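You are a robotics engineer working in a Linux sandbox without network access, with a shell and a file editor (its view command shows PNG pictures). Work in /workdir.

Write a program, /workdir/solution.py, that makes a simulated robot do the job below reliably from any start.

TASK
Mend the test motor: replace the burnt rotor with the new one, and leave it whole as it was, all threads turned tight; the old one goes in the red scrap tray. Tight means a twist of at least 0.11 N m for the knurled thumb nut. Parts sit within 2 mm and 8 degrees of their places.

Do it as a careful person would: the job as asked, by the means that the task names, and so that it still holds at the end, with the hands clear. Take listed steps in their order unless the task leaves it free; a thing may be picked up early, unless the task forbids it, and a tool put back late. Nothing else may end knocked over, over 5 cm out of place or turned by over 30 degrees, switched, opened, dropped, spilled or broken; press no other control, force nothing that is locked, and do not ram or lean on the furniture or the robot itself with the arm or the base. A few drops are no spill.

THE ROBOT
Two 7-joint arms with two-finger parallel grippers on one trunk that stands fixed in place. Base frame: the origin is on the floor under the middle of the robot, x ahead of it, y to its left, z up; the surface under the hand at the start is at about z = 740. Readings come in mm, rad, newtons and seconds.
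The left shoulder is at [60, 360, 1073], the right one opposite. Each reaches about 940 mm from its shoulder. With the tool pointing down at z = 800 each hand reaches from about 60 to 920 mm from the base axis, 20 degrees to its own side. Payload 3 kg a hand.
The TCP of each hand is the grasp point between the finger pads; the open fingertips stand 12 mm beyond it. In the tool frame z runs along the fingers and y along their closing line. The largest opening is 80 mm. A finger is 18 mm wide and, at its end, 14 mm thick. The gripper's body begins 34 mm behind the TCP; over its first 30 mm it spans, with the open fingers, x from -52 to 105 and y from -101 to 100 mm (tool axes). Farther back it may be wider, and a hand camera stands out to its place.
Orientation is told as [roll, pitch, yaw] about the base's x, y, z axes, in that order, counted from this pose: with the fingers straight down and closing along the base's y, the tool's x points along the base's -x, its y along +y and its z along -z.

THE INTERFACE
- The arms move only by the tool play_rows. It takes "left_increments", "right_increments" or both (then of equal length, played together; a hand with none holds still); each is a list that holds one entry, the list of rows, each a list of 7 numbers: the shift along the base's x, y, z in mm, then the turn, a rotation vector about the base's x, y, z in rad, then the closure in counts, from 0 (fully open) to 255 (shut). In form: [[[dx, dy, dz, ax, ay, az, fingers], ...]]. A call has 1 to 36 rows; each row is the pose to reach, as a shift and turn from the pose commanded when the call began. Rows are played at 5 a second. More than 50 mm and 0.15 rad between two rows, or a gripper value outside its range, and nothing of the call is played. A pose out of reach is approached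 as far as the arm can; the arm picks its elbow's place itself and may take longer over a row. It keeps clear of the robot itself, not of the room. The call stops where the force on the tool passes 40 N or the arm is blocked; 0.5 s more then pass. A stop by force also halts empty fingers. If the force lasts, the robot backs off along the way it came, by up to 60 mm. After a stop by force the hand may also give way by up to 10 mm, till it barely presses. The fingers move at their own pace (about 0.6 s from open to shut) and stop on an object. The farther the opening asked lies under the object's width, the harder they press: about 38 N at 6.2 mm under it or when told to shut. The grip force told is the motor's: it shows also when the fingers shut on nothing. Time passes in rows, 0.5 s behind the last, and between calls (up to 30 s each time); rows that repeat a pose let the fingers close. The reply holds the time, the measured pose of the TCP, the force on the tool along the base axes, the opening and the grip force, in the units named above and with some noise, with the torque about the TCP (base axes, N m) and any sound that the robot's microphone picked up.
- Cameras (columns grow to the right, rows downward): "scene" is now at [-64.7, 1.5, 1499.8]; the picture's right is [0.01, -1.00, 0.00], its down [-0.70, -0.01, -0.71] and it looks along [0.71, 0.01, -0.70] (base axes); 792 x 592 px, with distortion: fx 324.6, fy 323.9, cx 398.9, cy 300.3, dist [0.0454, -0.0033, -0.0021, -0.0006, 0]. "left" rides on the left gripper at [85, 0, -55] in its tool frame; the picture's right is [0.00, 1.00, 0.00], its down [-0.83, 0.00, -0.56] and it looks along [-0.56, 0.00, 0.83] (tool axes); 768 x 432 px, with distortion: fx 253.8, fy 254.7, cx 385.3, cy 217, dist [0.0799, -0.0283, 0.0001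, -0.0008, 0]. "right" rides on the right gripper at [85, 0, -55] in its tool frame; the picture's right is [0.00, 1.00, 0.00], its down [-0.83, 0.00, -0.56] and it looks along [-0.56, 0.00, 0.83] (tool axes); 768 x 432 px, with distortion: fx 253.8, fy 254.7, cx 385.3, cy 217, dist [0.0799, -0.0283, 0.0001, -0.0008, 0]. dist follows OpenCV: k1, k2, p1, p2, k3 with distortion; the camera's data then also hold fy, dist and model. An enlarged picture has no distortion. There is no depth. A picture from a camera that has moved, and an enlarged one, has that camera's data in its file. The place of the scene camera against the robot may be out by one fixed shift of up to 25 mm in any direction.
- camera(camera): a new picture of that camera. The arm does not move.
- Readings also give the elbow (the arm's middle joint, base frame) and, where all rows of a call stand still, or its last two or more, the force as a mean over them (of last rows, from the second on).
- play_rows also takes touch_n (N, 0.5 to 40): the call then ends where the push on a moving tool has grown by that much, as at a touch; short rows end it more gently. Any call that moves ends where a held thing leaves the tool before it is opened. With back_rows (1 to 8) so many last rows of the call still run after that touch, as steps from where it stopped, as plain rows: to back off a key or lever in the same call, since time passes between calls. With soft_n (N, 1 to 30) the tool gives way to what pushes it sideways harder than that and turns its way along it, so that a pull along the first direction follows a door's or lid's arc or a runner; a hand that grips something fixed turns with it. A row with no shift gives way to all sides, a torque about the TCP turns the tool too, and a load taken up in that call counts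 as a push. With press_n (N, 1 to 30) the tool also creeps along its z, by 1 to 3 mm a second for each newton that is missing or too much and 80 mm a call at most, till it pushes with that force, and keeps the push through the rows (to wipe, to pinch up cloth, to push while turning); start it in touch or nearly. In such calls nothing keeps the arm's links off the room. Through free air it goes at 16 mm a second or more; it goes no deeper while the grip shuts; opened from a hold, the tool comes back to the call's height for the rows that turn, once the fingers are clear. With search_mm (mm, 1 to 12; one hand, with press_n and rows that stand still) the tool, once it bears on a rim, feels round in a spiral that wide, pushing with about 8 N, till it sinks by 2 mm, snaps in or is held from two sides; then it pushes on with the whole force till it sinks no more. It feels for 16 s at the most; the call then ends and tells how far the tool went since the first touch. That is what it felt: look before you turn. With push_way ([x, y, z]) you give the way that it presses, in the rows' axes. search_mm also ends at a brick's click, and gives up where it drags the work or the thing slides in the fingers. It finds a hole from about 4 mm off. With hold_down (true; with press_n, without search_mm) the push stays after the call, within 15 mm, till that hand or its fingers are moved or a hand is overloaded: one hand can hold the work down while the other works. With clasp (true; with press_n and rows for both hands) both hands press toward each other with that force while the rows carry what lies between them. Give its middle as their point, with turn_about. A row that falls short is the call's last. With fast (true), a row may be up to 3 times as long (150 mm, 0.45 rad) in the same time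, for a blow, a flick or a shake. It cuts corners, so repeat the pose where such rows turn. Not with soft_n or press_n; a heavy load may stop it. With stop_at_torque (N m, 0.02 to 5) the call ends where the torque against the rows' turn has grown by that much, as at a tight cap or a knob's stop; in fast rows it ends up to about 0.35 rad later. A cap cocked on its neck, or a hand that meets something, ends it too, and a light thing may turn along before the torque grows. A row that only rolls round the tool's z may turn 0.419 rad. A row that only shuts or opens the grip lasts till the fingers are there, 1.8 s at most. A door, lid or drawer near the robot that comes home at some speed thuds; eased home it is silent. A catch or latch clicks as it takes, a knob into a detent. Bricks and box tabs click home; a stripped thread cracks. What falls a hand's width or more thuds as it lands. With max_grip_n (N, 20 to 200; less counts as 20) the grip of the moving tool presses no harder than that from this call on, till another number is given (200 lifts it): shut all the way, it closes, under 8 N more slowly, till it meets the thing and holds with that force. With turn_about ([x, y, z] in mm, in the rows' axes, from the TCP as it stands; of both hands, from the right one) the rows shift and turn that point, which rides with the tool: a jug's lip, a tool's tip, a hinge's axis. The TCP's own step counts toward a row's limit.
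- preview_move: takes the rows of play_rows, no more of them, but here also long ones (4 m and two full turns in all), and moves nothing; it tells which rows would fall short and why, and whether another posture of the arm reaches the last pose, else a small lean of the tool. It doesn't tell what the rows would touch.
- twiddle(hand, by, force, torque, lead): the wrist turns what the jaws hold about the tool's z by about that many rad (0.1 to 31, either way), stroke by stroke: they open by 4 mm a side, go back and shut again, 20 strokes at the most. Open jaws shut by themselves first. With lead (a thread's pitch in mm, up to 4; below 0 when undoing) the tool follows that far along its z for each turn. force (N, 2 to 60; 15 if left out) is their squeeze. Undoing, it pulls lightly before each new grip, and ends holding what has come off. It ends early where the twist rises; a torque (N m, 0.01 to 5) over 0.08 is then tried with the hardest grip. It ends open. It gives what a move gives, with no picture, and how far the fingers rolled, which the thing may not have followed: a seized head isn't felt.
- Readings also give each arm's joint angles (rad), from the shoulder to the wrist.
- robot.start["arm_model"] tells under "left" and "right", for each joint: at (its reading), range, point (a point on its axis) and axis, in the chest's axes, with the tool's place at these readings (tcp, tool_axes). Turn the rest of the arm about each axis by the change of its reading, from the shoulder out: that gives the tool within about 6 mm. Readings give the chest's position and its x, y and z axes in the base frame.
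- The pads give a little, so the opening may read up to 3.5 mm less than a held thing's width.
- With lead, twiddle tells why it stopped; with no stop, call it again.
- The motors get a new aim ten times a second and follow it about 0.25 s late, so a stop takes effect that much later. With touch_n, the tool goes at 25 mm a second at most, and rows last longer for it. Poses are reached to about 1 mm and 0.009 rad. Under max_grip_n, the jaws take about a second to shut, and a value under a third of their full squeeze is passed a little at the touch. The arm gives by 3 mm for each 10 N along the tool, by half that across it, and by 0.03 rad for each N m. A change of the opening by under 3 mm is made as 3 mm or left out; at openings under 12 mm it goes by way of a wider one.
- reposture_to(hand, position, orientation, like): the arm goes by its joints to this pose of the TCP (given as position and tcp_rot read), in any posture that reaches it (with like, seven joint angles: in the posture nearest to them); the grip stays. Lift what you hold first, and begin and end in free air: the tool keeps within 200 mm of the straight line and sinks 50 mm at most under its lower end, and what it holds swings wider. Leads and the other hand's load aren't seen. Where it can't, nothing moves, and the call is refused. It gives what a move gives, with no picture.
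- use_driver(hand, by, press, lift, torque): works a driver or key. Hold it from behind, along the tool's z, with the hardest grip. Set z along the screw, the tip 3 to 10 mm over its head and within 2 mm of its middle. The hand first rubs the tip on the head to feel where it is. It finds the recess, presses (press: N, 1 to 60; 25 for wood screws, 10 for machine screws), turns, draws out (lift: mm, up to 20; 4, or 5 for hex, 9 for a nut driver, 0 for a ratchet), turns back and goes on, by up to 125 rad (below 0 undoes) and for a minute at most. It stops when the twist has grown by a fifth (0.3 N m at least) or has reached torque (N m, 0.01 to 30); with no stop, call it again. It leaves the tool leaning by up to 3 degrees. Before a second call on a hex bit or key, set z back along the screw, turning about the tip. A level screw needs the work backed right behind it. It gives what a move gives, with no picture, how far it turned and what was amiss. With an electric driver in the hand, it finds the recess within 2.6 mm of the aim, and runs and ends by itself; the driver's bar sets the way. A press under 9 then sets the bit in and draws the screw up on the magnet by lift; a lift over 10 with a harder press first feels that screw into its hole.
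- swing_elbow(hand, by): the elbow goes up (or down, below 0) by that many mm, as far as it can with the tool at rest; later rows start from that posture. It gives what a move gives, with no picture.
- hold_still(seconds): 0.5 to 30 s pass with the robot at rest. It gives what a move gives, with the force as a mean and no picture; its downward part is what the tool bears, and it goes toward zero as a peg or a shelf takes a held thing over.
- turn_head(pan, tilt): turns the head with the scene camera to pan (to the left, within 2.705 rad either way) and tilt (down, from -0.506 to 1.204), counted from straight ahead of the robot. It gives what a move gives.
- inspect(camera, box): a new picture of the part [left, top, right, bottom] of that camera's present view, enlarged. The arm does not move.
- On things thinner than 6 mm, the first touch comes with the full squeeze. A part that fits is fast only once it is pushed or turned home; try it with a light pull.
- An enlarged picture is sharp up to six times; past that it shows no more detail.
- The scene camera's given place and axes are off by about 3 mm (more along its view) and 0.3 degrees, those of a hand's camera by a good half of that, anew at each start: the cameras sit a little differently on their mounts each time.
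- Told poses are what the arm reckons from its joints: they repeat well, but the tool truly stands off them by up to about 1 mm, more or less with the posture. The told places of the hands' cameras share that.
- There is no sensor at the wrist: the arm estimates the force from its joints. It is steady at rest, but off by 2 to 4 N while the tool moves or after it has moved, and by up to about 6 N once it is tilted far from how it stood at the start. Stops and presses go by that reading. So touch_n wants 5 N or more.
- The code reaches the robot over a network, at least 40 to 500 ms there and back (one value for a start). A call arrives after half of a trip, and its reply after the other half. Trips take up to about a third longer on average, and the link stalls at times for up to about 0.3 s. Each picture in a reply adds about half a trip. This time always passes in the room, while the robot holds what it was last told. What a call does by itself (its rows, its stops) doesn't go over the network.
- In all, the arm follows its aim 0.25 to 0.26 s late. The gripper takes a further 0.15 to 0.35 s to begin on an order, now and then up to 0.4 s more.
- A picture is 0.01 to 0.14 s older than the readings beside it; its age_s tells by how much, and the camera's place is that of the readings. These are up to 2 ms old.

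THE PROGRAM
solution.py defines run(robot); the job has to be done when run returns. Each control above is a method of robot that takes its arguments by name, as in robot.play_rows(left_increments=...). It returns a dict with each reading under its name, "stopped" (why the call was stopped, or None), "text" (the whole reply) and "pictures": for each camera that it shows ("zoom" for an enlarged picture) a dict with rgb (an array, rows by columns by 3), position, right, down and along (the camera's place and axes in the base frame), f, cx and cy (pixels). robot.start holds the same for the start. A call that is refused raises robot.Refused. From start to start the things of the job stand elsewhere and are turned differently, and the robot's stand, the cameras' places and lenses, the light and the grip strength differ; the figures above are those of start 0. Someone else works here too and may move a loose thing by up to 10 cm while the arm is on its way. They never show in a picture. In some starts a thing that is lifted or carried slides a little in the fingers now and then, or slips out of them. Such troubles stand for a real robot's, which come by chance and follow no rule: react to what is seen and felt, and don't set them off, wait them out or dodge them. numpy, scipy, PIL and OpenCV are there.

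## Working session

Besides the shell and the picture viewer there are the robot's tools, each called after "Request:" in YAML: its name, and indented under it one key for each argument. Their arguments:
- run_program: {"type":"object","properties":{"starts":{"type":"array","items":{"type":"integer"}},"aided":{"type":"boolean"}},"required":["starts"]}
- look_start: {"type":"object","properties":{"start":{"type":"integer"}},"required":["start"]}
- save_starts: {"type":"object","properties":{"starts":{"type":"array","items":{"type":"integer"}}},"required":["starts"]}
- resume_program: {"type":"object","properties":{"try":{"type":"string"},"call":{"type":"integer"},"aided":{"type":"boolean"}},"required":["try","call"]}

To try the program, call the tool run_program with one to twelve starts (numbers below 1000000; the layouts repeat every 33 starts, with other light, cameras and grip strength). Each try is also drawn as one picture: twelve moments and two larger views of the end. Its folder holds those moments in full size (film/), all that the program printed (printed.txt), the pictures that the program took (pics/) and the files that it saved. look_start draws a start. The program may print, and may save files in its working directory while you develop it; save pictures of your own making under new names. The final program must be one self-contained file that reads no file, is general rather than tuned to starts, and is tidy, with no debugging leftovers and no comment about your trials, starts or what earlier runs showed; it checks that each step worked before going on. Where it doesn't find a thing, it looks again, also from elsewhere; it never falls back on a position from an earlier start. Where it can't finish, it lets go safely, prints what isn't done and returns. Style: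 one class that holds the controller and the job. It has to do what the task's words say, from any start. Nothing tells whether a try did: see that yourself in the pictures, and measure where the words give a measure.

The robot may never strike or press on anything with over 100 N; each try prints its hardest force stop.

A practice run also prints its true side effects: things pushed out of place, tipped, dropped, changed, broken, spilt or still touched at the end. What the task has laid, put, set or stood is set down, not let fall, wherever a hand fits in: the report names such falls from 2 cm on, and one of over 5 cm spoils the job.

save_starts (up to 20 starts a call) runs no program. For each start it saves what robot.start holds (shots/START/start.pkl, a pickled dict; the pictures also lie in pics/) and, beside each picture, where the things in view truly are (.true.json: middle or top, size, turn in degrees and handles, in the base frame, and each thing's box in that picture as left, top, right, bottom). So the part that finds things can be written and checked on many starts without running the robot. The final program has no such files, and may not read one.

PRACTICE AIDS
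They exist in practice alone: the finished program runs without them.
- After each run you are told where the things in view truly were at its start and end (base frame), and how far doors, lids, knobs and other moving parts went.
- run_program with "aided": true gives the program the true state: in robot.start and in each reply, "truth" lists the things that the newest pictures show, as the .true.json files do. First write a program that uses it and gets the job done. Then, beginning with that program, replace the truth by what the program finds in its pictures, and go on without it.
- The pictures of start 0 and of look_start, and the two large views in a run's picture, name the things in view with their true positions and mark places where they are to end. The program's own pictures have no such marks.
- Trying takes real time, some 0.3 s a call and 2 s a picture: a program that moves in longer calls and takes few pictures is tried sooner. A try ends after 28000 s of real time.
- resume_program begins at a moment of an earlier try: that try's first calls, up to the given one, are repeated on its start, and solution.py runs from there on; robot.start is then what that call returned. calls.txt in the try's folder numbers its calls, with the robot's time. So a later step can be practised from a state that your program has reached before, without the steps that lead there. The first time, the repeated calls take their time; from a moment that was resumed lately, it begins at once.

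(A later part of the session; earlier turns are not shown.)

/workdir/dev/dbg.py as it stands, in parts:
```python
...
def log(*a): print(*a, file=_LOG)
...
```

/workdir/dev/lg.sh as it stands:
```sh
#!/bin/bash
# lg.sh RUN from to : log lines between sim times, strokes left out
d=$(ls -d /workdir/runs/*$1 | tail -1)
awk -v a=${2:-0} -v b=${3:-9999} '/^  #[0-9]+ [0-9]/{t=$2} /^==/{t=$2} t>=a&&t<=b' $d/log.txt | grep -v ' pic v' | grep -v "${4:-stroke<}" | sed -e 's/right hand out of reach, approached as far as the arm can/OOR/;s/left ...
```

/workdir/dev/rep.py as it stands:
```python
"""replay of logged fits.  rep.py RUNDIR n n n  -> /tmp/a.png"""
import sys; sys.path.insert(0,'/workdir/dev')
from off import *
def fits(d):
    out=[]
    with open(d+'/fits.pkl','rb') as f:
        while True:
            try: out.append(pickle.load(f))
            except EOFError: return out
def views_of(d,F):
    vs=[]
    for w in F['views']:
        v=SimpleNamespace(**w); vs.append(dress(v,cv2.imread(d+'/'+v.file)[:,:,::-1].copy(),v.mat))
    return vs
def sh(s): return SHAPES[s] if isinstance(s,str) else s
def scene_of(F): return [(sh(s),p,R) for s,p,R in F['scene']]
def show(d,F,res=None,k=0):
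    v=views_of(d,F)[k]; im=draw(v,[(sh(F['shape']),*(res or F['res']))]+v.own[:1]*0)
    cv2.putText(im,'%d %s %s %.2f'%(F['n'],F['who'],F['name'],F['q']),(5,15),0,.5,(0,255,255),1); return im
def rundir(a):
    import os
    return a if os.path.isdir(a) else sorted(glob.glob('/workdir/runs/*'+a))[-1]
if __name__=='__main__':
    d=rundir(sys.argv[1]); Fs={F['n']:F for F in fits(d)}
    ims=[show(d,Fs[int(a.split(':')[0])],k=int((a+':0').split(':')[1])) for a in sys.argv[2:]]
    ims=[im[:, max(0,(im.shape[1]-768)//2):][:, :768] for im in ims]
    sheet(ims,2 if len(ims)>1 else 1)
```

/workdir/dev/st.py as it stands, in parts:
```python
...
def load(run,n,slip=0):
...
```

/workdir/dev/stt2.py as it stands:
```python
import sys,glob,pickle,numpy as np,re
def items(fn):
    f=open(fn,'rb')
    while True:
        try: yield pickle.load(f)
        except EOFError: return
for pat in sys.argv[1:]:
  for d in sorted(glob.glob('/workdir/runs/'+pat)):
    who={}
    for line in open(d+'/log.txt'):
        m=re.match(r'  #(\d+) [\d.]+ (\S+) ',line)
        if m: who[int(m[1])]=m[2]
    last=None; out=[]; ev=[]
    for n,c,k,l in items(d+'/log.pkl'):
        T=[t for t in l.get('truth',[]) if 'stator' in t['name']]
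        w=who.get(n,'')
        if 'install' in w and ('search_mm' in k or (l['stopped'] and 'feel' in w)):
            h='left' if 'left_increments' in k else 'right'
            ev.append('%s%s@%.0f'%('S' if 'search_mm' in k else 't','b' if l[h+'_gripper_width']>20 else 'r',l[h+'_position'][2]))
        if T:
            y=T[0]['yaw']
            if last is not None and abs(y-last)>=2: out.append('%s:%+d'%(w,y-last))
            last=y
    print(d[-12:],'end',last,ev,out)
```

Request:
run_program:
  starts: [114,116,121,122,124,125,126,127,128,129,130,131]
  aided: true

```text
start 114: the program ran to its end; ended at 715 s after 314 calls; force stops 0; side effects: none; picture: runs/035_start114/film.png
truly, at the start (base frame, mm): motor frame middle [770.0, 30.0, 798.0], turned 90.0 degrees; field stator middle [770.0, 30.0, 793.0], turned 90.0 degrees; new rotor middle [707.0, 85.0, 754.0], turned 175.0 degrees; bearing bridge middle [770.0, 30.0, 827.0], turned 90.0 degrees; knurled thumb nut middle [770.0, -3.0, 848.0], turned 90.0 degrees; knurled thumb nut middle [770.0, 63.0, 848.0], turned 90.0 degrees; burnt rotor middle [770.0, 30.0, 798.0], turned 90.0 degrees; red scrap tray top [770.0, 255.0, 743.0], turned 90.0 degrees; leaflet middle [553.0, 42.0, 873.0], turned 93.0 degrees; rotor holder middle [770.0, -150.0, 748.0], turned 90.0 degrees; red scrap tray middle [770.0, 255.0, 760.0], turned 90.0 degrees
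truly, at the end (base frame, mm): motor frame middle [770.0, 30.0, 798.0], turned 90.0 degrees; field stator middle [770.0, 30.0, 793.0], turned 88.0 degrees; new rotor middle [770.0, 30.0, 798.0], turned -13.0 degrees; bearing bridge middle [770.0, 31.0, 827.0], turned 90.0 degrees; knurled thumb nut middle [770.0, -3.0, 848.0], turned -109.0 degrees; knurled thumb nut middle [770.0, 63.0, 848.0], turned -139.0 degrees; burnt rotor middle [771.0, 256.0, 758.0], turned 180.0 degrees; red scrap tray top [770.0, 255.0, 743.0], turned 90.0 degrees; red scrap tray middle [770.0, 255.0, 760.0], turned 90.0 degrees
The motor is mended.
sim t 714.7 calls 314 pics 40 cpu 26

start 116: the program ran to its end; ended at 811 s after 352 calls; force stops 0; side effects: none; picture: runs/035_start116/film.png
truly, at the start (base frame, mm): motor frame middle [720.0, -120.0, 798.0], turned 90.0 degrees; field stator middle [720.0, -120.0, 793.0], turned 90.0 degrees; new rotor middle [817.0, -57.0, 754.0], turned 51.0 degrees; bearing bridge middle [720.0, -120.0, 827.0], turned 90.0 degrees; knurled thumb nut middle [720.0, -153.0, 848.0], turned 90.0 degrees; knurled thumb nut middle [720.0, -87.0, 848.0], turned 90.0 degrees; burnt rotor middle [720.0, -120.0, 798.0], turned 90.0 degrees; red scrap tray top [720.0, 105.0, 743.0], turned 90.0 degrees; leaflet middle [494.0, -199.0, 873.0], turned 83.0 degrees; red scrap tray middle [720.0, 105.0, 760.0], turned 90.0 degrees; rotor holder middle [720.0, -300.0, 748.0], turned 90.0 degrees
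truly, at the end (base frame, mm): motor frame middle [720.0, -120.0, 798.0], turned 89.0 degrees; field stator middle [720.0, -121.0, 793.0], turned 89.0 degrees; new rotor middle [720.0, -121.0, 798.0], turned 6.0 degrees; bearing bridge middle [720.0, -121.0, 827.0], turned 89.0 degrees; knurled thumb nut middle [720.0, -153.0, 848.0], turned -48.0 degrees; knurled thumb nut middle [720.0, -87.0, 848.0], turned -174.0 degrees; burnt rotor middle [720.0, 100.0, 758.0], turned 30.0 degrees; red scrap tray top [720.0, 105.0, 743.0], turned 90.0 degrees; leaflet middle [494.0, -199.0, 873.0], turned 83.0 degrees; rotor holder middle [720.0, -300.0, 748.0], turned 90.0 degrees
Trouble at 307: the new rotor could not be gripped
Trouble at 392: the bridge is not where it was
Trouble at 436: the bridge is not where it was
The motor is mended.
sim t 810.4 calls 352 pics 54 cpu 51

start 121: the program ran to its end; ended at 742 s after 323 calls; force stops 0; side effects: none; picture: runs/035_start121/film.png
truly, at the start (base frame, mm): motor frame middle [720.0, 80.0, 798.0], turned 90.0 degrees; field stator middle [720.0, 80.0, 793.0], turned 90.0 degrees; new rotor middle [651.0, 16.0, 754.0], turned 173.0 degrees; bearing bridge middle [720.0, 80.0, 827.0], turned 90.0 degrees; knurled thumb nut middle [720.0, 47.0, 848.0], turned 90.0 degrees; knurled thumb nut middle [720.0, 113.0, 848.0], turned 90.0 degrees; burnt rotor middle [720.0, 80.0, 798.0], turned 90.0 degrees; red scrap tray top [720.0, 305.0, 743.0], turned 90.0 degrees; rotor holder middle [720.0, -100.0, 748.0], turned 90.0 degrees; leaflet middle [510.0, 38.0, 873.0], turned 89.0 degrees; red scrap tray middle [720.0, 305.0, 760.0], turned 90.0 degrees
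truly, at the end (base frame, mm): motor frame middle [720.0, 80.0, 798.0], turned 89.0 degrees; field stator middle [720.0, 79.0, 793.0], turned 90.0 degrees; new rotor middle [720.0, 79.0, 798.0], turned 131.0 degrees; bearing bridge middle [719.0, 79.0, 827.0], turned 90.0 degrees; knurled thumb nut middle [720.0, 47.0, 848.0], turned -49.0 degrees; knurled thumb nut middle [720.0, 113.0, 848.0], turned -173.0 degrees; burnt rotor middle [722.0, 305.0, 758.0], turned 1.0 degrees; red scrap tray top [720.0, 305.0, 743.0], turned 90.0 degrees; red scrap tray middle [720.0, 305.0, 760.0], turned 90.0 degrees
The motor is mended.
sim t 741.9 calls 323 pics 40 cpu 28

start 122: the program ran to its end; ended at 740 s after 349 calls; force stops 0; side effects: none; picture: runs/035_start122/film.png
truly, at the start (base frame, mm): motor frame middle [720.0, -20.0, 798.0], turned 90.0 degrees; field stator middle [720.0, -20.0, 793.0], turned 90.0 degrees; new rotor middle [643.0, -132.0, 754.0], turned -77.0 degrees; bearing bridge middle [720.0, -20.0, 827.0], turned 90.0 degrees; knurled thumb nut middle [720.0, -53.0, 848.0], turned 90.0 degrees; knurled thumb nut middle [720.0, 13.0, 848.0], turned 90.0 degrees; burnt rotor middle [720.0, -20.0, 798.0], turned 90.0 degrees; red scrap tray top [720.0, 205.0, 743.0], turned 90.0 degrees; rotor holder middle [720.0, -200.0, 748.0], turned 90.0 degrees; leaflet middle [482.0, -30.0, 873.0], turned 90.0 degrees; red scrap tray middle [720.0, 205.0, 760.0], turned 90.0 degrees
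truly, at the end (base frame, mm): motor frame middle [720.0, -20.0, 798.0], turned 89.0 degrees; field stator middle [720.0, -20.0, 793.0], turned 89.0 degrees; new rotor middle [720.0, -20.0, 798.0], turned -162.0 degrees; bearing bridge middle [720.0, -20.0, 827.0], turned 89.0 degrees; knurled thumb nut middle [720.0, -53.0, 848.0], turned -42.0 degrees; knurled thumb nut middle [720.0, 13.0, 848.0], turned -149.0 degrees; burnt rotor middle [726.0, 191.0, 758.0], turned 118.0 degrees; red scrap tray top [720.0, 205.0, 743.0], turned 90.0 degrees; red scrap tray middle [720.0, 205.0, 760.0], turned 90.0 degrees; rotor holder middle [720.0, -200.0, 748.0], turned 90.0 degrees
Trouble at 229: the bridge has slipped from the fingers
Trouble at 303: the burnt rotor is not where it was
Trouble at 555: the right nut is not where it was
The motor is mended.
sim t 739.8 calls 349 pics 51 cpu 49

start 124: the program ran to its end; ended at 651 s after 306 calls; force stops 0; side effects: none; picture: runs/035_start124/film.png
truly, at the start (base frame, mm): motor frame middle [720.0, -20.0, 798.0], turned 90.0 degrees; field stator middle [720.0, -20.0, 793.0], turned 90.0 degrees; new rotor middle [912.0, -160.0, 754.0], turned -52.0 degrees; bearing bridge middle [720.0, -20.0, 827.0], turned 90.0 degrees; knurled thumb nut middle [720.0, -53.0, 848.0], turned 90.0 degrees; knurled thumb nut middle [720.0, 13.0, 848.0], turned 90.0 degrees; burnt rotor middle [720.0, -20.0, 798.0], turned 90.0 degrees; red scrap tray top [720.0, 205.0, 743.0], turned 90.0 degrees; red scrap tray middle [720.0, 205.0, 760.0], turned 90.0 degrees; leaflet middle [513.0, -143.0, 873.0], turned 88.0 degrees; rotor holder middle [720.0, -200.0, 748.0], turned 90.0 degrees
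truly, at the end (base frame, mm): motor frame middle [720.0, -20.0, 798.0], turned 89.0 degrees; field stator middle [719.0, -19.0, 793.0], turned 89.0 degrees; new rotor middle [720.0, -20.0, 798.0], turned -170.0 degrees; bearing bridge middle [719.0, -19.0, 827.0], turned 89.0 degrees; knurled thumb nut middle [720.0, -53.0, 848.0], turned -110.0 degrees; knurled thumb nut middle [720.0, 13.0, 848.0], turned 95.0 degrees; burnt rotor middle [713.0, 216.0, 758.0], turned -68.0 degrees; red scrap tray top [720.0, 205.0, 743.0], turned 90.0 degrees; leaflet middle [513.0, -143.0, 873.0], turned 88.0 degrees; red scrap tray middle [720.0, 205.0, 760.0], turned 90.0 degrees; rotor holder middle [720.0, -200.0, 748.0], turned 90.0 degrees
Trouble at 261: the burnt rotor is not where it was
The motor is mended.
sim t 651.1 calls 306 pics 40 cpu 27

start 125: the program ran to its end; ended at 760 s after 334 calls; force stops 0; side effects: none; picture: runs/035_start125/film.png
truly, at the start (base frame, mm): motor frame middle [770.0, -70.0, 798.0], turned 90.0 degrees; field stator middle [770.0, -70.0, 793.0], turned 90.0 degrees; new rotor middle [833.0, -232.0, 754.0], turned -131.0 degrees; bearing bridge middle [770.0, -70.0, 827.0], turned 90.0 degrees; knurled thumb nut middle [770.0, -103.0, 848.0], turned 90.0 degrees; knurled thumb nut middle [770.0, -37.0, 848.0], turned 90.0 degrees; burnt rotor middle [770.0, -70.0, 798.0], turned 90.0 degrees; red scrap tray top [770.0, 155.0, 743.0], turned 90.0 degrees; leaflet middle [533.0, -113.0, 873.0], turned 92.0 degrees; red scrap tray middle [770.0, 155.0, 760.0], turned 90.0 degrees; rotor holder middle [770.0, -250.0, 748.0], turned 90.0 degrees
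truly, at the end (base frame, mm): motor frame middle [770.0, -70.0, 798.0], turned 89.0 degrees; field stator middle [770.0, -70.0, 793.0], turned 89.0 degrees; new rotor middle [770.0, -70.0, 798.0], turned 176.0 degrees; bearing bridge middle [770.0, -70.0, 827.0], turned 89.0 degrees; knurled thumb nut middle [770.0, -103.0, 848.0], turned -49.0 degrees; knurled thumb nut middle [770.0, -37.0, 848.0], turned -167.0 degrees; burnt rotor middle [765.0, 167.0, 758.0], turned -68.0 degrees; red scrap tray top [770.0, 155.0, 743.0], turned 90.0 degrees; rotor holder middle [770.0, -250.0, 748.0], turned 90.0 degrees; leaflet middle [533.0, -113.0, 873.0], turned 92.0 degrees
Trouble at 280: the burnt rotor is not where it was
The motor is mended.
sim t 759.6 calls 334 pics 43 cpu 28

start 126: the program ran to its end; ended at 628 s after 303 calls; force stops 0; side effects: none; picture: runs/035_start126/film.png
truly, at the start (base frame, mm): motor frame middle [720.0, -70.0, 798.0], turned 90.0 degrees; field stator middle [720.0, -70.0, 793.0], turned 90.0 degrees; new rotor middle [830.0, -136.0, 754.0], turned -71.0 degrees; bearing bridge middle [720.0, -70.0, 827.0], turned 90.0 degrees; knurled thumb nut middle [720.0, -103.0, 848.0], turned 90.0 degrees; knurled thumb nut middle [720.0, -37.0, 848.0], turned 90.0 degrees; burnt rotor middle [720.0, -70.0, 798.0], turned 90.0 degrees; red scrap tray top [720.0, 155.0, 743.0], turned 90.0 degrees; leaflet middle [494.0, -132.0, 873.0], turned 90.0 degrees; red scrap tray middle [720.0, 155.0, 760.0], turned 90.0 degrees; rotor holder middle [720.0, -250.0, 748.0], turned 90.0 degrees
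truly, at the end (base frame, mm): motor frame middle [720.0, -70.0, 798.0], turned 89.0 degrees; field stator middle [721.0, -71.0, 793.0], turned 89.0 degrees; new rotor middle [720.0, -70.0, 798.0], turned -176.0 degrees; bearing bridge middle [720.0, -71.0, 827.0], turned 89.0 degrees; knurled thumb nut middle [720.0, -103.0, 848.0], turned -49.0 degrees; knurled thumb nut middle [720.0, -37.0, 848.0], turned -173.0 degrees; burnt rotor middle [716.0, 160.0, 758.0], turned -63.0 degrees; red scrap tray top [720.0, 155.0, 743.0], turned 90.0 degrees; rotor holder middle [720.0, -250.0, 748.0], turned 90.0 degrees; leaflet middle [494.0, -132.0, 873.0], turned 90.0 degrees
The motor is mended.
sim t 627.7 calls 303 pics 40 cpu 24

start 127: the program ran to its end; ended at 738 s after 358 calls; force stops 0; side effects: none; picture: runs/035_start127/film.png
truly, at the start (base frame, mm): motor frame middle [720.0, -70.0, 798.0], turned 90.0 degrees; field stator middle [720.0, -70.0, 793.0], turned 90.0 degrees; new rotor middle [643.0, -295.0, 754.0], turned -7.0 degrees; bearing bridge middle [720.0, -70.0, 827.0], turned 90.0 degrees; knurled thumb nut middle [720.0, -103.0, 848.0], turned 90.0 degrees; knurled thumb nut middle [720.0, -37.0, 848.0], turned 90.0 degrees; burnt rotor middle [720.0, -70.0, 798.0], turned 90.0 degrees; red scrap tray top [720.0, 155.0, 743.0], turned 90.0 degrees; leaflet middle [476.0, -201.0, 873.0], turned 88.0 degrees; red scrap tray middle [720.0, 155.0, 760.0], turned 90.0 degrees; rotor holder middle [720.0, -250.0, 748.0], turned 90.0 degrees
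truly, at the end (base frame, mm): motor frame middle [720.0, -70.0, 798.0], turned 90.0 degrees; field stator middle [719.0, -69.0, 793.0], turned 89.0 degrees; new rotor middle [720.0, -70.0, 798.0], turned -167.0 degrees; bearing bridge middle [719.0, -69.0, 827.0], turned 90.0 degrees; knurled thumb nut middle [720.0, -103.0, 848.0], turned -111.0 degrees; knurled thumb nut middle [720.0, -37.0, 848.0], turned -117.0 degrees; burnt rotor middle [714.0, 169.0, 758.0], turned -61.0 degrees; red scrap tray top [720.0, 155.0, 743.0], turned 90.0 degrees; leaflet middle [476.0, -201.0, 873.0], turned 88.0 degrees; rotor holder middle [720.0, -250.0, 748.0], turned 90.0 degrees
Trouble at 264: the burnt rotor is not where it was
The motor is mended.
sim t 738.3 calls 358 pics 46 cpu 29

start 128: the program ran to its end; ended at 807 s after 338 calls; force stops 0; side effects: none; picture: runs/035_start128/film.png
truly, at the start (base frame, mm): motor frame middle [770.0, -120.0, 798.0], turned 90.0 degrees; field stator middle [770.0, -120.0, 793.0], turned 90.0 degrees; new rotor middle [700.0, -262.0, 755.0], turned -90.0 degrees; bearing bridge middle [770.0, -120.0, 827.0], turned 90.0 degrees; knurled thumb nut middle [770.0, -153.0, 848.0], turned 90.0 degrees; knurled thumb nut middle [770.0, -87.0, 848.0], turned 90.0 degrees; burnt rotor middle [770.0, -120.0, 798.0], turned 90.0 degrees; red scrap tray top [770.0, 105.0, 743.0], turned 90.0 degrees; leaflet middle [519.0, -114.0, 873.0], turned 90.0 degrees; red scrap tray middle [770.0, 105.0, 760.0], turned 90.0 degrees; rotor holder middle [768.0, -277.0, 748.0], turned 68.0 degrees
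truly, at the end (base frame, mm): motor frame middle [770.0, -120.0, 798.0], turned 89.0 degrees; field stator middle [770.0, -119.0, 793.0], turned 89.0 degrees; new rotor middle [770.0, -120.0, 798.0], turned 89.0 degrees; bearing bridge middle [770.0, -120.0, 827.0], turned 89.0 degrees; knurled thumb nut middle [770.0, -153.0, 848.0], turned -50.0 degrees; knurled thumb nut middle [770.0, -87.0, 848.0], turned -154.0 degrees; burnt rotor middle [768.0, 103.0, 758.0], turned 120.0 degrees; red scrap tray top [770.0, 105.0, 743.0], turned 90.0 degrees; rotor holder middle [768.0, -277.0, 748.0], turned 68.0 degrees; leaflet middle [519.0, -114.0, 873.0], turned 90.0 degrees
Trouble at 258: the bridge has slipped from the fingers
Trouble at 386: the new rotor has slipped from the fingers
The motor is mended.
sim t 806.6 calls 338 pics 49 cpu 46

start 129: the program ran to its end; ended at 884 s after 358 calls; force stops 0; side effects: none; picture: runs/035_start129/film.png
truly, at the start (base frame, mm): motor frame middle [720.0, -20.0, 798.0], turned 90.0 degrees; field stator middle [720.0, -20.0, 793.0], turned 90.0 degrees; new rotor middle [695.0, -130.0, 754.0], turned 67.0 degrees; bearing bridge middle [720.0, -20.0, 827.0], turned 90.0 degrees; knurled thumb nut middle [720.0, -53.0, 848.0], turned 90.0 degrees; knurled thumb nut middle [720.0, 13.0, 848.0], turned 90.0 degrees; burnt rotor middle [720.0, -20.0, 798.0], turned 90.0 degrees; red scrap tray top [720.0, 205.0, 743.0], turned 90.0 degrees; rotor holder middle [720.0, -200.0, 748.0], turned 90.0 degrees; red scrap tray middle [720.0, 205.0, 760.0], turned 90.0 degrees; leaflet middle [491.0, -14.0, 873.0], turned 90.0 degrees
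truly, at the end (base frame, mm): motor frame middle [720.0, -20.0, 798.0], turned 89.0 degrees; field stator middle [720.0, -19.0, 793.0], turned 90.0 degrees; new rotor middle [720.0, -20.0, 798.0], turned 175.0 degrees; bearing bridge middle [720.0, -19.0, 827.0], turned 90.0 degrees; knurled thumb nut middle [720.0, -53.0, 848.0], turned -110.0 degrees; knurled thumb nut middle [720.0, 13.0, 848.0], turned 55.0 degrees; burnt rotor middle [711.0, 215.0, 758.0], turned -69.0 degrees; red scrap tray top [720.0, 205.0, 743.0], turned 90.0 degrees; red scrap tray middle [720.0, 205.0, 760.0], turned 90.0 degrees; rotor holder middle [719.0, -202.0, 748.0], turned 90.0 degrees
Trouble at 303: the burnt rotor is not where it was
The motor is mended.
sim t 884.1 calls 358 pics 45 cpu 36

start 130: the program ran to its end; ended at 681 s after 322 calls; force stops 0; side effects: none; picture: runs/035_start130/film.png
truly, at the start (base frame, mm): motor frame middle [720.0, 30.0, 798.0], turned 90.0 degrees; field stator middle [720.0, 30.0, 793.0], turned 90.0 degrees; new rotor middle [646.0, 31.0, 754.0], turned -126.0 degrees; bearing bridge middle [720.0, 30.0, 827.0], turned 90.0 degrees; knurled thumb nut middle [720.0, -3.0, 848.0], turned 90.0 degrees; knurled thumb nut middle [720.0, 63.0, 848.0], turned 90.0 degrees; burnt rotor middle [720.0, 30.0, 798.0], turned 90.0 degrees; red scrap tray top [720.0, 255.0, 743.0], turned 90.0 degrees; leaflet middle [477.0, 31.0, 873.0], turned 91.0 degrees; rotor holder middle [720.0, -150.0, 748.0], turned 90.0 degrees; red scrap tray middle [720.0, 255.0, 760.0], turned 90.0 degrees
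truly, at the end (base frame, mm): motor frame middle [720.0, 30.0, 798.0], turned 89.0 degrees; field stator middle [721.0, 30.0, 793.0], turned 89.0 degrees; new rotor middle [720.0, 30.0, 798.0], turned -79.0 degrees; bearing bridge middle [720.0, 30.0, 827.0], turned 89.0 degrees; knurled thumb nut middle [720.0, -3.0, 848.0], turned -57.0 degrees; knurled thumb nut middle [720.0, 63.0, 848.0], turned -150.0 degrees; burnt rotor middle [723.0, 253.0, 758.0], turned 0.0 degrees; red scrap tray top [720.0, 255.0, 743.0], turned 90.0 degrees; red scrap tray middle [720.0, 255.0, 760.0], turned 90.0 degrees
The motor is mended.
sim t 680.7 calls 322 pics 40 cpu 28

start 131: the program ran to its end; ended at 859 s after 373 calls; force stops 0; side effects: none; picture: runs/035_start131/film.png
truly, at the start (base frame, mm): motor frame middle [770.0, -20.0, 798.0], turned 90.0 degrees; field stator middle [770.0, -20.0, 793.0], turned 90.0 degrees; new rotor middle [789.0, 98.0, 754.0], turned -62.0 degrees; bearing bridge middle [770.0, -20.0, 827.0], turned 90.0 degrees; knurled thumb nut middle [770.0, -53.0, 848.0], turned 90.0 degrees; knurled thumb nut middle [770.0, 13.0, 848.0], turned 90.0 degrees; burnt rotor middle [770.0, -20.0, 798.0], turned 90.0 degrees; red scrap tray top [770.0, 205.0, 743.0], turned 90.0 degrees; leaflet middle [560.0, -134.0, 873.0], turned 85.0 degrees; rotor holder middle [770.0, -200.0, 748.0], turned 90.0 degrees; red scrap tray middle [770.0, 205.0, 760.0], turned 90.0 degrees
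truly, at the end (base frame, mm): motor frame middle [770.0, -20.0, 798.0], turned 89.0 degrees; field stator middle [770.0, -21.0, 793.0], turned 90.0 degrees; new rotor middle [770.0, -20.0, 798.0], turned 163.0 degrees; bearing bridge middle [769.0, -21.0, 827.0], turned 90.0 degrees; knurled thumb nut middle [770.0, -53.0, 848.0], turned -48.0 degrees; knurled thumb nut middle [770.0, 13.0, 848.0], turned -162.0 degrees; burnt rotor middle [784.0, 210.0, 758.0], turned -5.0 degrees; red scrap tray top [780.0, 208.0, 743.0], turned 81.0 degrees; leaflet middle [560.0, -134.0, 873.0], turned 85.0 degrees; red scrap tray middle [780.0, 208.0, 760.0], turned 81.0 degrees; rotor holder middle [770.0, -200.0, 748.0], turned 90.0 degrees
Trouble at 278: the burnt rotor is not where it was
Trouble at 418: the new rotor could not be gripped
The motor is mended.
sim t 858.7 calls 373 pics 55 cpu 100
```

```bash
cd /workdir/dev; python3 stt2.py '035*' | cut -c1-200; grep -c 'line_up<enter' /workdir/runs/035*/log.txt | sed 's/.*start//;s/.log.txt//' | tr '\n' ' '; cat > trk.py <<'E'
import sys,glob,pickle,re
def items(fn):
    f=open(fn,'rb')
    while True:
        try: yield pickle.load(f)
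        except EOFError: return
d=glob.glob('/workdir/runs/*'+sys.argv[1])[-1]; last=None; who={}
for line in open(d+'/log.txt'):
    m=re.match(r'  #(\d+) [\d.]+ (\S+) ',line)
    if m: who[int(m[1])]=m[2]
for n,c,k,l in items(d+'/log.pkl'):
    T=[(t['centre'],t.get('yaw'),t.get('tilt')) for t in l.get('truth',[]) if 'centre' in t and sys.argv[2] in t['name']]
    if T and T!=last: print(n,l['t'],who.get(n),T); last=T
E
python3 trk.py 035_start131 tray; W=200 ./lg.sh 035_start131 270 520 | grep -v 'spot ' | grep -v lookout | head -70
```

```text
035_start114 end 88.0 [] []
035_start116 end 89.0 [] []
035_start121 end 90.0 [] []
035_start122 end 89.0 [] []
035_start124 end 89.0 [] []
035_start125 end 89.0 [] []
035_start126 end 89.0 [] []
035_start127 end 89.0 [] []
035_start128 end 89.0 [] []
035_start129 end 90.0 [] []
035_start130 end 89.0 [] []
035_start131 end 90.0 [] []
114:6 116:6 121:6 122:6 124:6 125:6 126:6 127:9 128:6 129:6 130:6 131:9 1 1.0 rise [([770.0, 205.0, 760.0], 90.0, 0)]
156 415.7 jaws<shut [([778.0, 198.0, 760.0], 84.0, 0)]
171 458.5 travel<approach [([780.0, 208.0, 760.0], 81.0, 0)]
 #107 271.3 travel<approach l 10 [771.7,238.4,846.0] [-0.145,0.478,1.461] F [-2.2,-2.1,0.0] w 13.0 39.0 -0.178 1.026 
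 fit93 scrap tray q 0.69 at [769.7 203.9 740. ] z [-0. -0. 1.] moved [-2. 0.9 -0.1] [0. 0. 0.] ERR [-0.3 -1.1 -0. ] tilt 0
 #109 273.0 travel<approach l 4 [769.9,239.8,805.9] [-0.14,0.476,1.469] F [-1.8,-1.7,0.3] w 13.0 38.9 -0.155 0.991 
 fit94 see_load burnt rotor q 0.73 at [769.1 196.4 791.3] z [-0. 0.95 0.3 ] moved [ 0.1 -1. 0.3] [ 0. -0. 0.] ERR [-0.9 -0.8 0.1] tilt 73
 #111 274.3 set_down<scrap l 2 [770.0,240.3,788.0] [-0.142,0.484,1.459] F [-2.1,-1.3,0.8] w 13.0 38.9 -0.14 0.965 
 #112 275.9 feel<set_down l 5 [770.3,240.2,775.9] [-0.143,0.487,1.459] F [0.0,-2.3,2.8] w 13.0 38.6 -0.131 0.953 
 #113 276.9 jaws<release l 1 [768.9,240.1,774.8] [-0.14,0.478,1.461] F [-2.4,-3.5,1.2] w 26.0 0.1 -0.134 0.956 
 #114 278.3 release<set_down l 4 [764.6,263.9,818.1] [-0.139,0.48,1.461] F [-0.9,-3.2,-1.2] w 26.0 0.1 -0.159 0.96 
 fit95 look burnt rotor q 0.33 at [776.5 195.4 757.1] z [ 0. 1. -0.] moved [ 6.8 -2.6 0.1] [-0. -0. -0.] ERR [-4.5 -1.5 -0.9] tilt 90
!! TROUBLE the burnt rotor is not where it was
== 288.1 scrap burnt rotor cpu 17
== 288.1 install new rotor cpu 17
 #122 304.2 travel<sweep_out l 21 [829.9,95.1,813.6] [0.152,0.0,-1.57] F [-3.0,-0.6,1.0] w 0.0 30.1 0.138 -1.138 
 #123 305.0 travel<sweep_out l 1 [830.0,94.0,813.2] [0.152,0.0,-1.567] F [-2.3,0.6,1.3] w 0.0 29.9 0.138 -1.134 
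 #124 306.0 sweep_out<take l 1 [832.7,94.5,793.3] [0.152,0.0,-1.567] F [-1.2,-1.1,1.2] w 0.0 30.3 0.136 -1.14 
 #125 308.0 feel<sweep_out l 7 [837.1,94.5,763.5] [0.152,0.0,-1.567] F [-1.2,-2.1,-1.4] w 0.0 30.3 0.133 -1.152 
 #126 311.4 feel<sweep_out l 14 [796.2,94.6,763.0] [0.152,0.0,-1.567] F [0.6,0.1,3.2] w 0.0 29.8 0.127 -1.084 
 #127 312.6 sweep_out<take l 3 [837.4,94.7,764.2] [0.148,-0.002,-1.576] F [-1.3,-1.3,0.9] w 0.0 29.2 0.138 -1.164 
 #128 314.0 sweep_out<take l 4 [829.5,94.4,812.4] [0.15,0.0,-1.576] F [-1.7,-2.4,-1.8] w 0.0 30.5 0.143 -1.141 
 #129 315.4 jaws<tidy_up l 1 [829.8,94.5,812.8] [0.15,0.0,-1.576] F [-1.6,-2.6,-0.8] w 30.0 0.1 0.143 -1.143 
 #137 351.2 travel<sweep_out l 21 [844.0,107.1,819.9] [0.154,-0.148,-1.587] F [-1.3,-2.0,2.1] w 79.6 0.1 0.234 -1.253 
 #138 352.0 travel<sweep_out l 1 [844.2,107.9,819.8] [0.152,-0.15,-1.581] F [-2.1,-2.3,0.6] w 79.6 0.1 0.234 -1.25 
 #139 353.0 sweep_out<take l 1 [846.9,105.0,799.6] [0.152,-0.15,-1.581] F [-1.5,-2.5,0.4] w 79.6 0.1 0.23 -1.253 
 #140 354.8 feel<sweep_out l 6 [851.0,99.9,770.8] [0.15,-0.15,-1.583] F [0.0,-1.0,0.8] w 79.6 0.0 0.225 -1.265 
 #141 359.6 feel<sweep_out l 21 [789.8,99.4,770.5] [0.15,-0.15,-1.583] F [1.0,0.7,0.8] w 79.5 0.0 0.229 -1.196 
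 #142 362.2 feel<sweep_out l 10 [760.7,98.6,770.6] [0.15,-0.15,-1.583] F [-0.3,-1.2,0.9] w 79.6 0.0 0.206 -1.189 
 #143 364.4 sweep_out<take l 7 [850.6,100.5,770.3] [0.148,-0.15,-1.583] F [-0.1,-2.5,1.1] w 79.6 0.0 0.206 -1.271 
 #144 365.8 sweep_out<take l 4 [843.6,107.8,819.5] [0.15,-0.15,-1.581] F [-0.4,0.0,1.8] w 79.6 0.1 0.215 -1.258 
 pick left new rotor cost 6.5 [ 0. 0. 50.] [-1. -0. -0.]
 #152 407.1 travel<approach l 12 [729.5,119.9,804.3] [0.002,0.004,-0.092] F [1.6,-0.6,-1.3] w 21.9 0.1 -0.14 0.171 
 fit211 look new rotor q 0.61 at [682.3 105.1 754.3] z [ 0.96 0.29 -0.01] moved [0.8 0.6 0.2] [-0. 0.01 -0.01] ERR [ 0.1 -1.1 0.2] tilt 90
 #154 408.3 pick<pick l 1 [730.0,119.6,783.1] [-0.007,0.009,-0.103] F [-2.3,-1.4,1.1] w 21.9 0.1 -0.127 0.155 
 #155 410.1 feel<pick l 6 [730.1,119.9,756.1] [-0.005,0.007,-0.099] F [-2.1,0.0,6.7] w 21.9 0.0 -0.122 0.159 
 #156 415.7 jaws<shut l 1 [730.9,119.8,755.9] [-0.005,0.004,-0.096] F [0.1,0.1,6.8] w 9.8 38.8 -0.122 0.162 
 #157 416.9 jaws<release l 1 [730.5,118.9,756.3] [-0.005,0.009,-0.105] F [-0.4,-2.7,6.0] w 21.7 0.0 -0.12 0.155 
 #158 418.3 release<pick l 4 [730.7,120.0,803.6] [-0.007,0.012,-0.104] F [-2.7,-3.0,1.1] w 21.8 0.0 -0.126 0.159 
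!! TROUBLE the new rotor could not be gripped
== 429.7 install new rotor cpu 77
 pick left new rotor cost 3.1 [0. 0. 0.] [-0.97 -0.05 -0.24]
 #165 449.4 travel<approach l 11 [692.5,107.5,804.7] [-0.004,0.253,0.007] F [-1.5,-0.1,-0.2] w 40.8 0.0 -0.087 0.269 
 fit249 look new rotor q 0.63 at [680. 107.8 754.2] z [ 0.98 0.2 -0.01] moved [0.5 0.2 0.1] [ 0. 0.01 -0.01] ERR [-0. -0.9 0.1] tilt 90
 #167 450.5 pick<pick l 1 [687.8,108.3,785.2] [-0.005,0.26,-0.002] F [-1.7,-1.6,-1.1] w 40.8 0.1 -0.08 0.258 
 #168 452.5 feel<pick l 7 [679.7,107.8,755.2] [-0.005,0.262,-0.002] F [1.4,-1.2,-1.0] w 40.8 0.1 -0.073 0.255 
 #169 453.7 jaws<shut l 1 [679.6,107.8,755.2] [-0.004,0.26,-0.002] F [0.4,-0.9,-0.6] w 27.8 39.2 -0.075 0.257 
 #170 455.1 pick<pick l 4 [679.9,108.1,785.1] [-0.004,0.262,-0.002] F [-0.7,-1.6,-0.7] w 27.8 38.9 -0.077 0.262 
 #171 458.5 travel<approach l 13 [629.7,360.0,785.8] [-0.002,0.246,0.523] F [-0.6,-0.4,-1.1] w 27.8 38.2 -0.232 0.248 
 fit250 see_load new rotor q 0.68 at [629.3 360.1 784.9] z [0.87 0.49 0.01] moved [-0. 0.1 0.7] [ 0. -0.01 -0.01] ERR [-1.4 -0.9 0.9] tilt 89
 #173 459.8 set_down<take l 2 [630.2,359.8,767.4] [0.002,0.253,0.534] F [-1.7,-3.2,-2.1] w 27.8 39.1 -0.222 0.248 
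 #174 461.4 feel<set_down l 5 [629.8,359.9,755.3] [-0.005,0.262,0.532] F [-2.4,-1.6,2.5] w 27.8 39.0 -0.209 0.234 
 #175 462.8 jaws<release l 1 [629.7,360.0,755.3] [-0.005,0.26,0.532] F [-1.0,-1.8,-0.4] w 39.8 0.1 -0.209 0.234 
 #176 464.2 release<set_down l 4 [641.0,366.1,802.4] [-0.005,0.26,0.532] F [-0.5,-2.2,-0.8] w 39.8 0.0 -0.234 0.258 
 fit251 look new rotor q 0.69 at [630. 359.8 754. ] z [ 0.87 0.49 -0.01] moved [-0. -0.2 -0.1] [-0. 0.01 -0.01] ERR [-0.7 -1.2 -0.1] tilt 90
 pick left new rotor cost 0.0 [ 2. 0. 44.] [-0.71 0. -0.71]
 #178 466.8 travel<approach l 6 [696.5,404.4,794.1] [-0.181,0.782,0.387] F [-0.9,-1.5,-0.5] w 25.8 0.1 -0.101 0.201 
 fit252 look new rotor q 0.60 at [629.3 359.2 754. ] z [ 0.87 0.5 -0.02] moved [-0.6 -0.5 0. ] [-0. 0.01 0.01] ERR [-1.4 -1.7 -0.1] tilt 90
 #180 468.0 pick<pick l 1 [683.9,395.1,779.8] [-0.19,0.796,0.389] F [0.2,-1.9,-0.4] w 25.8 0.2 -0.099 0.185 
 #181 469.8 feel<pick l 6 [667.0,382.2,759.5] [-0.19,0.796,0.389] F [0.8,-1.9,-2.0] w 25.8 0.0 -0.098 0.161 
 #182 471.0 jaws<shut l 1 [667.1,382.2,759.4] [-0.19,0.796,0.391] F [0.8,-2.0,-1.9] w 12.9 38.6 -0.098 0.161 
 #183 472.4 pick<pick l 4 [666.5,382.0,788.9] [-0.189,0.796,0.391] F [-2.2,0.0,-3.4] w 12.9 39.0 -0.101 0.168 
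 #184 477.6 travel<approach l 21 [746.9,73.2,952.2] [-0.426,-0.558,-0.925] F [-3.3,-1.5,-1.0] w 12.9 39.1 0.297 -1.15 
 #185 479.2 travel<approach l 5 [769.6,-15.4,951.9] [-0.002,-0.787,-1.438] F [0.9,-1.7,1.0] w 12.9 38.9 0.422 -1.529 
 #186 480.0 line_up<enter l 1 [769.6,-15.3,952.0] [-0.004,-0.785,-1.438] F [1.1,-1.7,1.0] w 12.9 39.0 0.422 -1.529 
 fit253 see_load new rotor q 0.79 at [770.9 -22.2 910.3] z [-0. 0.01 1. ] moved [0.1 0.7 1.5] [-0.01 -0. 0. ] ERR [-0.2 -1.2 0.4] tilt 1
 fit254 see_motor motor q 0.70 at [770.2 -22.6 740.1] z [0. 0. 1.] moved [-0.3 -1. 0.1] [-0. 0. 0.] ERR [ 0.2 -1.6 0.1] tilt 0
 fit255 see_motor motor q 0.71 at [770.2 -21.8 740.6] z [ 0. -0. 1.] moved [-0.4 -3.2 0.6] [0. 0. 0.] ERR [ 0.2 -0.8 0.6] tilt 0
 fit256 see_motor motor q 0.72 at [770.3 -23.4 739.6] z [-0. 0. 1.] moved [-0.2 1.2 -0.4] [-0. -0. -0.] ERR [ 0.3 -2.4 -0.4] tilt 0
 #188 481.9 line_up<enter l 5 [769.5,-17.2,897.6] [-0.002,-0.777,-1.44] F [1.1,-0.7,-1.3] w 12.9 39.5 0.426 -1.574 
 fit257 see_load new rotor q 0.78 at [771.2 -23.9 855.3] z [-0. 0. 1.] moved [0.1 0. 0. ] [-0. -0. 0.] ERR [ 0.2 -0.9 0.4] tilt 1
 fit258 see_motor motor q 0.65 at [770.4 -22.2 740.2] z [0. 0. 1.] moved [0.2 0.4 0.2] [-0. 0. -0.01] ERR [ 0.4 -1.2 0.2] tilt 0
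 fit259 see_motor motor q 0.65 at [770.3 -21.1 740.6] z [0. 0. 1.] moved [ 0.1 -1.5 0.6] [-0. 0. -0.] ERR [ 0.3 -0.1 0.6] tilt 0
```

```bash
cd /workdir/dev; python3 trk.py 035_start116 bridge | tail -22 | head -12; W=200 ./lg.sh 035_start116 385 470 | grep -v 'spot ' | head -30
```

```text
185 433.3 feel<set_down [([835.0, -389.0, 760.0], 120.0, 19)]
186 434.7 jaws<release [([832.0, -391.0, 758.0], 120.0, 7)]
187 436.3 release<set_down [([830.0, -393.0, 757.0], 120.0, 0)]
202 468.4 pick<pick [([830.0, -393.0, 787.0], 120.0, 0)]
203 472.6 travel<approach [([720.0, -120.0, 872.0], 90.0, 0)]
204 473.6 line_up<enter [([720.0, -120.0, 873.0], 90.0, 0)]
206 475.8 line_up<enter [([720.0, -121.0, 847.0], 90.0, 0)]
209 478.9 feel<enter [([721.0, -121.0, 844.0], 90.0, 1)]
210 481.8 feel<enter [([721.0, -120.0, 833.0], 90.0, 1)]
211 484.6 press<install [([721.0, -120.0, 827.0], 90.0, 0)]
231 522.0 twist<start_thread [([721.0, -121.0, 827.0], 90.0, 0)]
262 611.1 twist<stroke [([720.0, -121.0, 827.0], 89.0, 1)]
 #162 386.1 jaws<release r 1 [720.4,-126.4,839.9] [0.011,-0.796,1.562] F [0.0,-1.0,2.3] w 25.7 0.1 0.258 -2.066 
 #163 387.7 release<install r 4 [720.0,-161.8,875.0] [0.01,-0.798,1.562] F [0.3,0.3,0.5] w 25.7 0.0 0.218 -2.068 
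 fit150 see_motor motor q 0.55 at [ 720.8 -120.4 740.6] z [-0. -0. 1.] moved [ 0.3 -0.7 0.6] [ 0. -0. -0.] ERR [ 0.8 -0.4 0.6] tilt 0
 fit151 see_motor motor q 0.58 at [ 720.8 -118.6 740.3] z [-0. -0. 1.] moved [ 0.3 -1.9 0.3] [ 0. -0. -0.] ERR [0.8 1.4 0.3] tilt 0
 fit152 see_motor motor q 0.55 at [ 720.8 -121.7 740.7] z [-0. 0. 1.] moved [0.3 0.9 0.7] [-0. -0. -0.] ERR [ 0.8 -1.7 0.7] tilt 0
 fit153 look new rotor q 0.65 at [ 720.7 -120.4 792.5] z [-0. -0. 1.] moved [-0.2 0. -0.4] [ 0. -0. 0.] ERR [ 0.7 -0.4 0.6] tilt 0
== 387.7 install bridge cpu 26
 pick right bridge cost 0.0 [0. 0. 0.] [ 0. 0. -1.]
 #165 391.8 travel<approach r 10 [810.0,-390.0,821.9] [0.003,-0.002,1.573] F [0.1,0.1,0.7] w 35.8 0.0 -0.243 -1.73 
 fit154 look bridge q 0.02 at [ 810.8 -387. 772.2] z [ 0. -0. 1.] moved [0.7 2.7 0.1] [0. 0. 0.05] ERR [-72.2 -13. 0.7] tilt 0
!! TROUBLE the bridge is not where it was
 #167 394.5 travel<lookout r 7 [773.7,-325.9,940.1] [0.0,0.351,2.096] F [0.2,-0.8,0.1] w 35.8 0.0 -0.363 -1.866 
 #169 396.1 travel<lookout r swing_elbow [773.7,-326.1,940.0] [0.0,0.351,2.094] F [0.1,-1.0,-0.2] w 35.8 0.0 -0.363 -1.866 ['OOR: row 1']
 #170 398.7 travel<lookout r 9 [810.5,-462.7,940.4] [0.002,-0.351,1.571] F [0.4,-0.2,1.1] w 35.8 0.1 -0.148 -1.948 
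 #172 406.6 travel<lookout r 12 [852.8,-355.0,871.8] [0.002,0.344,2.62] F [-0.5,-1.1,0.1] w 35.8 0.1 -0.23 -2.522 
== 406.6 install bridge cpu 35
 pick right bridge cost 1.9 [0. 0. 0.] [ 0.3 0. -0.96]
 #174 416.5 travel<approach r 21 [863.2,-370.4,837.4] [-0.007,-0.284,0.021] F [0.1,-0.1,0.0] w 39.8 0.0 -0.515 -0.34 
 #175 419.5 travel<approach r 11 [869.0,-377.8,819.4] [0.299,0.004,-1.281] F [-0.1,-0.2,0.8] w 39.8 0.0 -0.613 0.831 
 fit176 look bridge q 0.51 at [ 885.1 -374.7 770.6] z [-0.01 0.01 1. ] moved [ 1.8 -0.9 -1.3] [-0.01 -0.01 -0. ] ERR [ 2.3 -0.8 -0.9] tilt 0
 #177 421.3 pick<pick r 1 [876.4,-377.2,799.8] [0.302,0.002,-1.281] F [-0.5,-0.4,1.2] w 39.8 0.0 -0.597 0.846 
 #178 423.5 feel<pick r 7 [884.6,-374.4,770.4] [0.302,0.002,-1.281] F [0.8,-0.3,1.4] w 39.8 0.0 -0.579 0.885 
 #179 424.9 jaws<shut r 1 [884.5,-374.6,770.3] [0.302,0.0,-1.281] F [1.1,-0.3,1.8] w 24.1 49.5 -0.579 0.885 
 #180 426.4 pick<pick r 4 [885.2,-374.6,800.6] [0.3,0.002,-1.281] F [-0.7,-0.1,-0.1] w 24.1 50.1 -0.59 0.885 
 #181 428.0 travel<approach r swing_elbow [885.3,-374.6,800.9] [0.302,0.002,-1.281] F [-0.4,-0.1,-0.1] w 24.1 50.0 -0.316 0.986 ['OOR: row 1']
 #182 429.8 travel<approach r 5 [840.2,-390.2,801.9] [0.004,-0.005,-1.047] F [-0.3,-0.6,0.8] w 24.1 50.2 -0.368 0.866 
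 fit177 see_load bridge q 0.49 at [ 841.5 -390.7 801.8] z [-0. -0. 1.] moved [ 0.7 -0.8 -0.1] [0.01 0. 0. ] ERR [ 5.5 0.4 -2.7] tilt 18
 #184 431.5 set_down<take r 2 [839.4,-389.1,784.2] [0.0,-0.012,-1.049] F [1.1,-1.3,1.1] w 24.1 50.0 -0.365 0.873 
 #185 433.3 feel<set_down r 5 [839.3,-388.6,771.6] [0.0,-0.01,-1.049] F [-0.2,-0.6,2.5] w 24.1 50.1 -0.36 0.874 
 #186 434.7 jaws<release r 1 [839.5,-388.6,770.7] [-0.002,-0.01,-1.049] F [-0.6,-0.7,1.4] w 36.2 0.2 -0.358 0.874 
```

```bash
cd /workdir/dev; python3 trk.py 035_start116 bridge | awk '$1>88 && $1<186'; W=200 ./lg.sh 035_start116 376 387 | grep -v 'fit'; python3 rep.py 035_start116 176 177
```

```text
91 249.6 pick<pick [([719.0, -119.0, 872.0], 90.0, 0)]
92 254.1 travel<approach [([810.0, -390.0, 788.0], 90.0, 0)]
94 255.8 set_down<put_aside [([809.0, -391.0, 768.0], 90.0, 0)]
95 257.6 feel<set_down [([810.0, -390.0, 757.0], 90.0, 0)]
165 391.8 travel<approach [([883.0, -374.0, 757.0], 107.0, 0)]
179 424.9 jaws<shut [([884.0, -373.0, 758.0], 107.0, 1)]
180 426.4 pick<pick [([885.0, -373.0, 788.0], 107.0, 1)]
182 429.8 travel<approach [([836.0, -391.0, 790.0], 120.0, 19)]
184 431.5 set_down<take [([835.0, -390.0, 772.0], 120.0, 19)]
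185 433.3 feel<set_down [([835.0, -389.0, 760.0], 120.0, 19)]
 #158 376.8 line_up<enter r 1 [720.8,-126.3,898.5] [-0.002,-0.796,1.571] F [0.1,-1.5,-0.4] w 12.8 50.0 0.248 -2.007 
 #159 379.4 feel<enter r 9 [720.6,-125.5,873.1] [-0.002,-0.798,1.571] F [-0.7,-1.1,0.7] w 12.8 50.0 0.255 -2.039 
 #160 382.4 feel<enter r 11 [720.2,-126.2,862.7] [-0.001,-0.796,1.571] F [-0.5,-1.2,1.1] w 12.8 49.4 0.257 -2.051 
 #161 384.7 feel<install r 8 [720.3,-126.4,839.8] [-0.001,-0.796,1.571] F [0.0,-0.9,1.5] w 12.8 49.8 0.262 -2.077 
 #162 386.1 jaws<release r 1 [720.4,-126.4,839.9] [0.011,-0.796,1.562] F [0.0,-1.0,2.3] w 25.7 0.1 0.258 -2.066 
```

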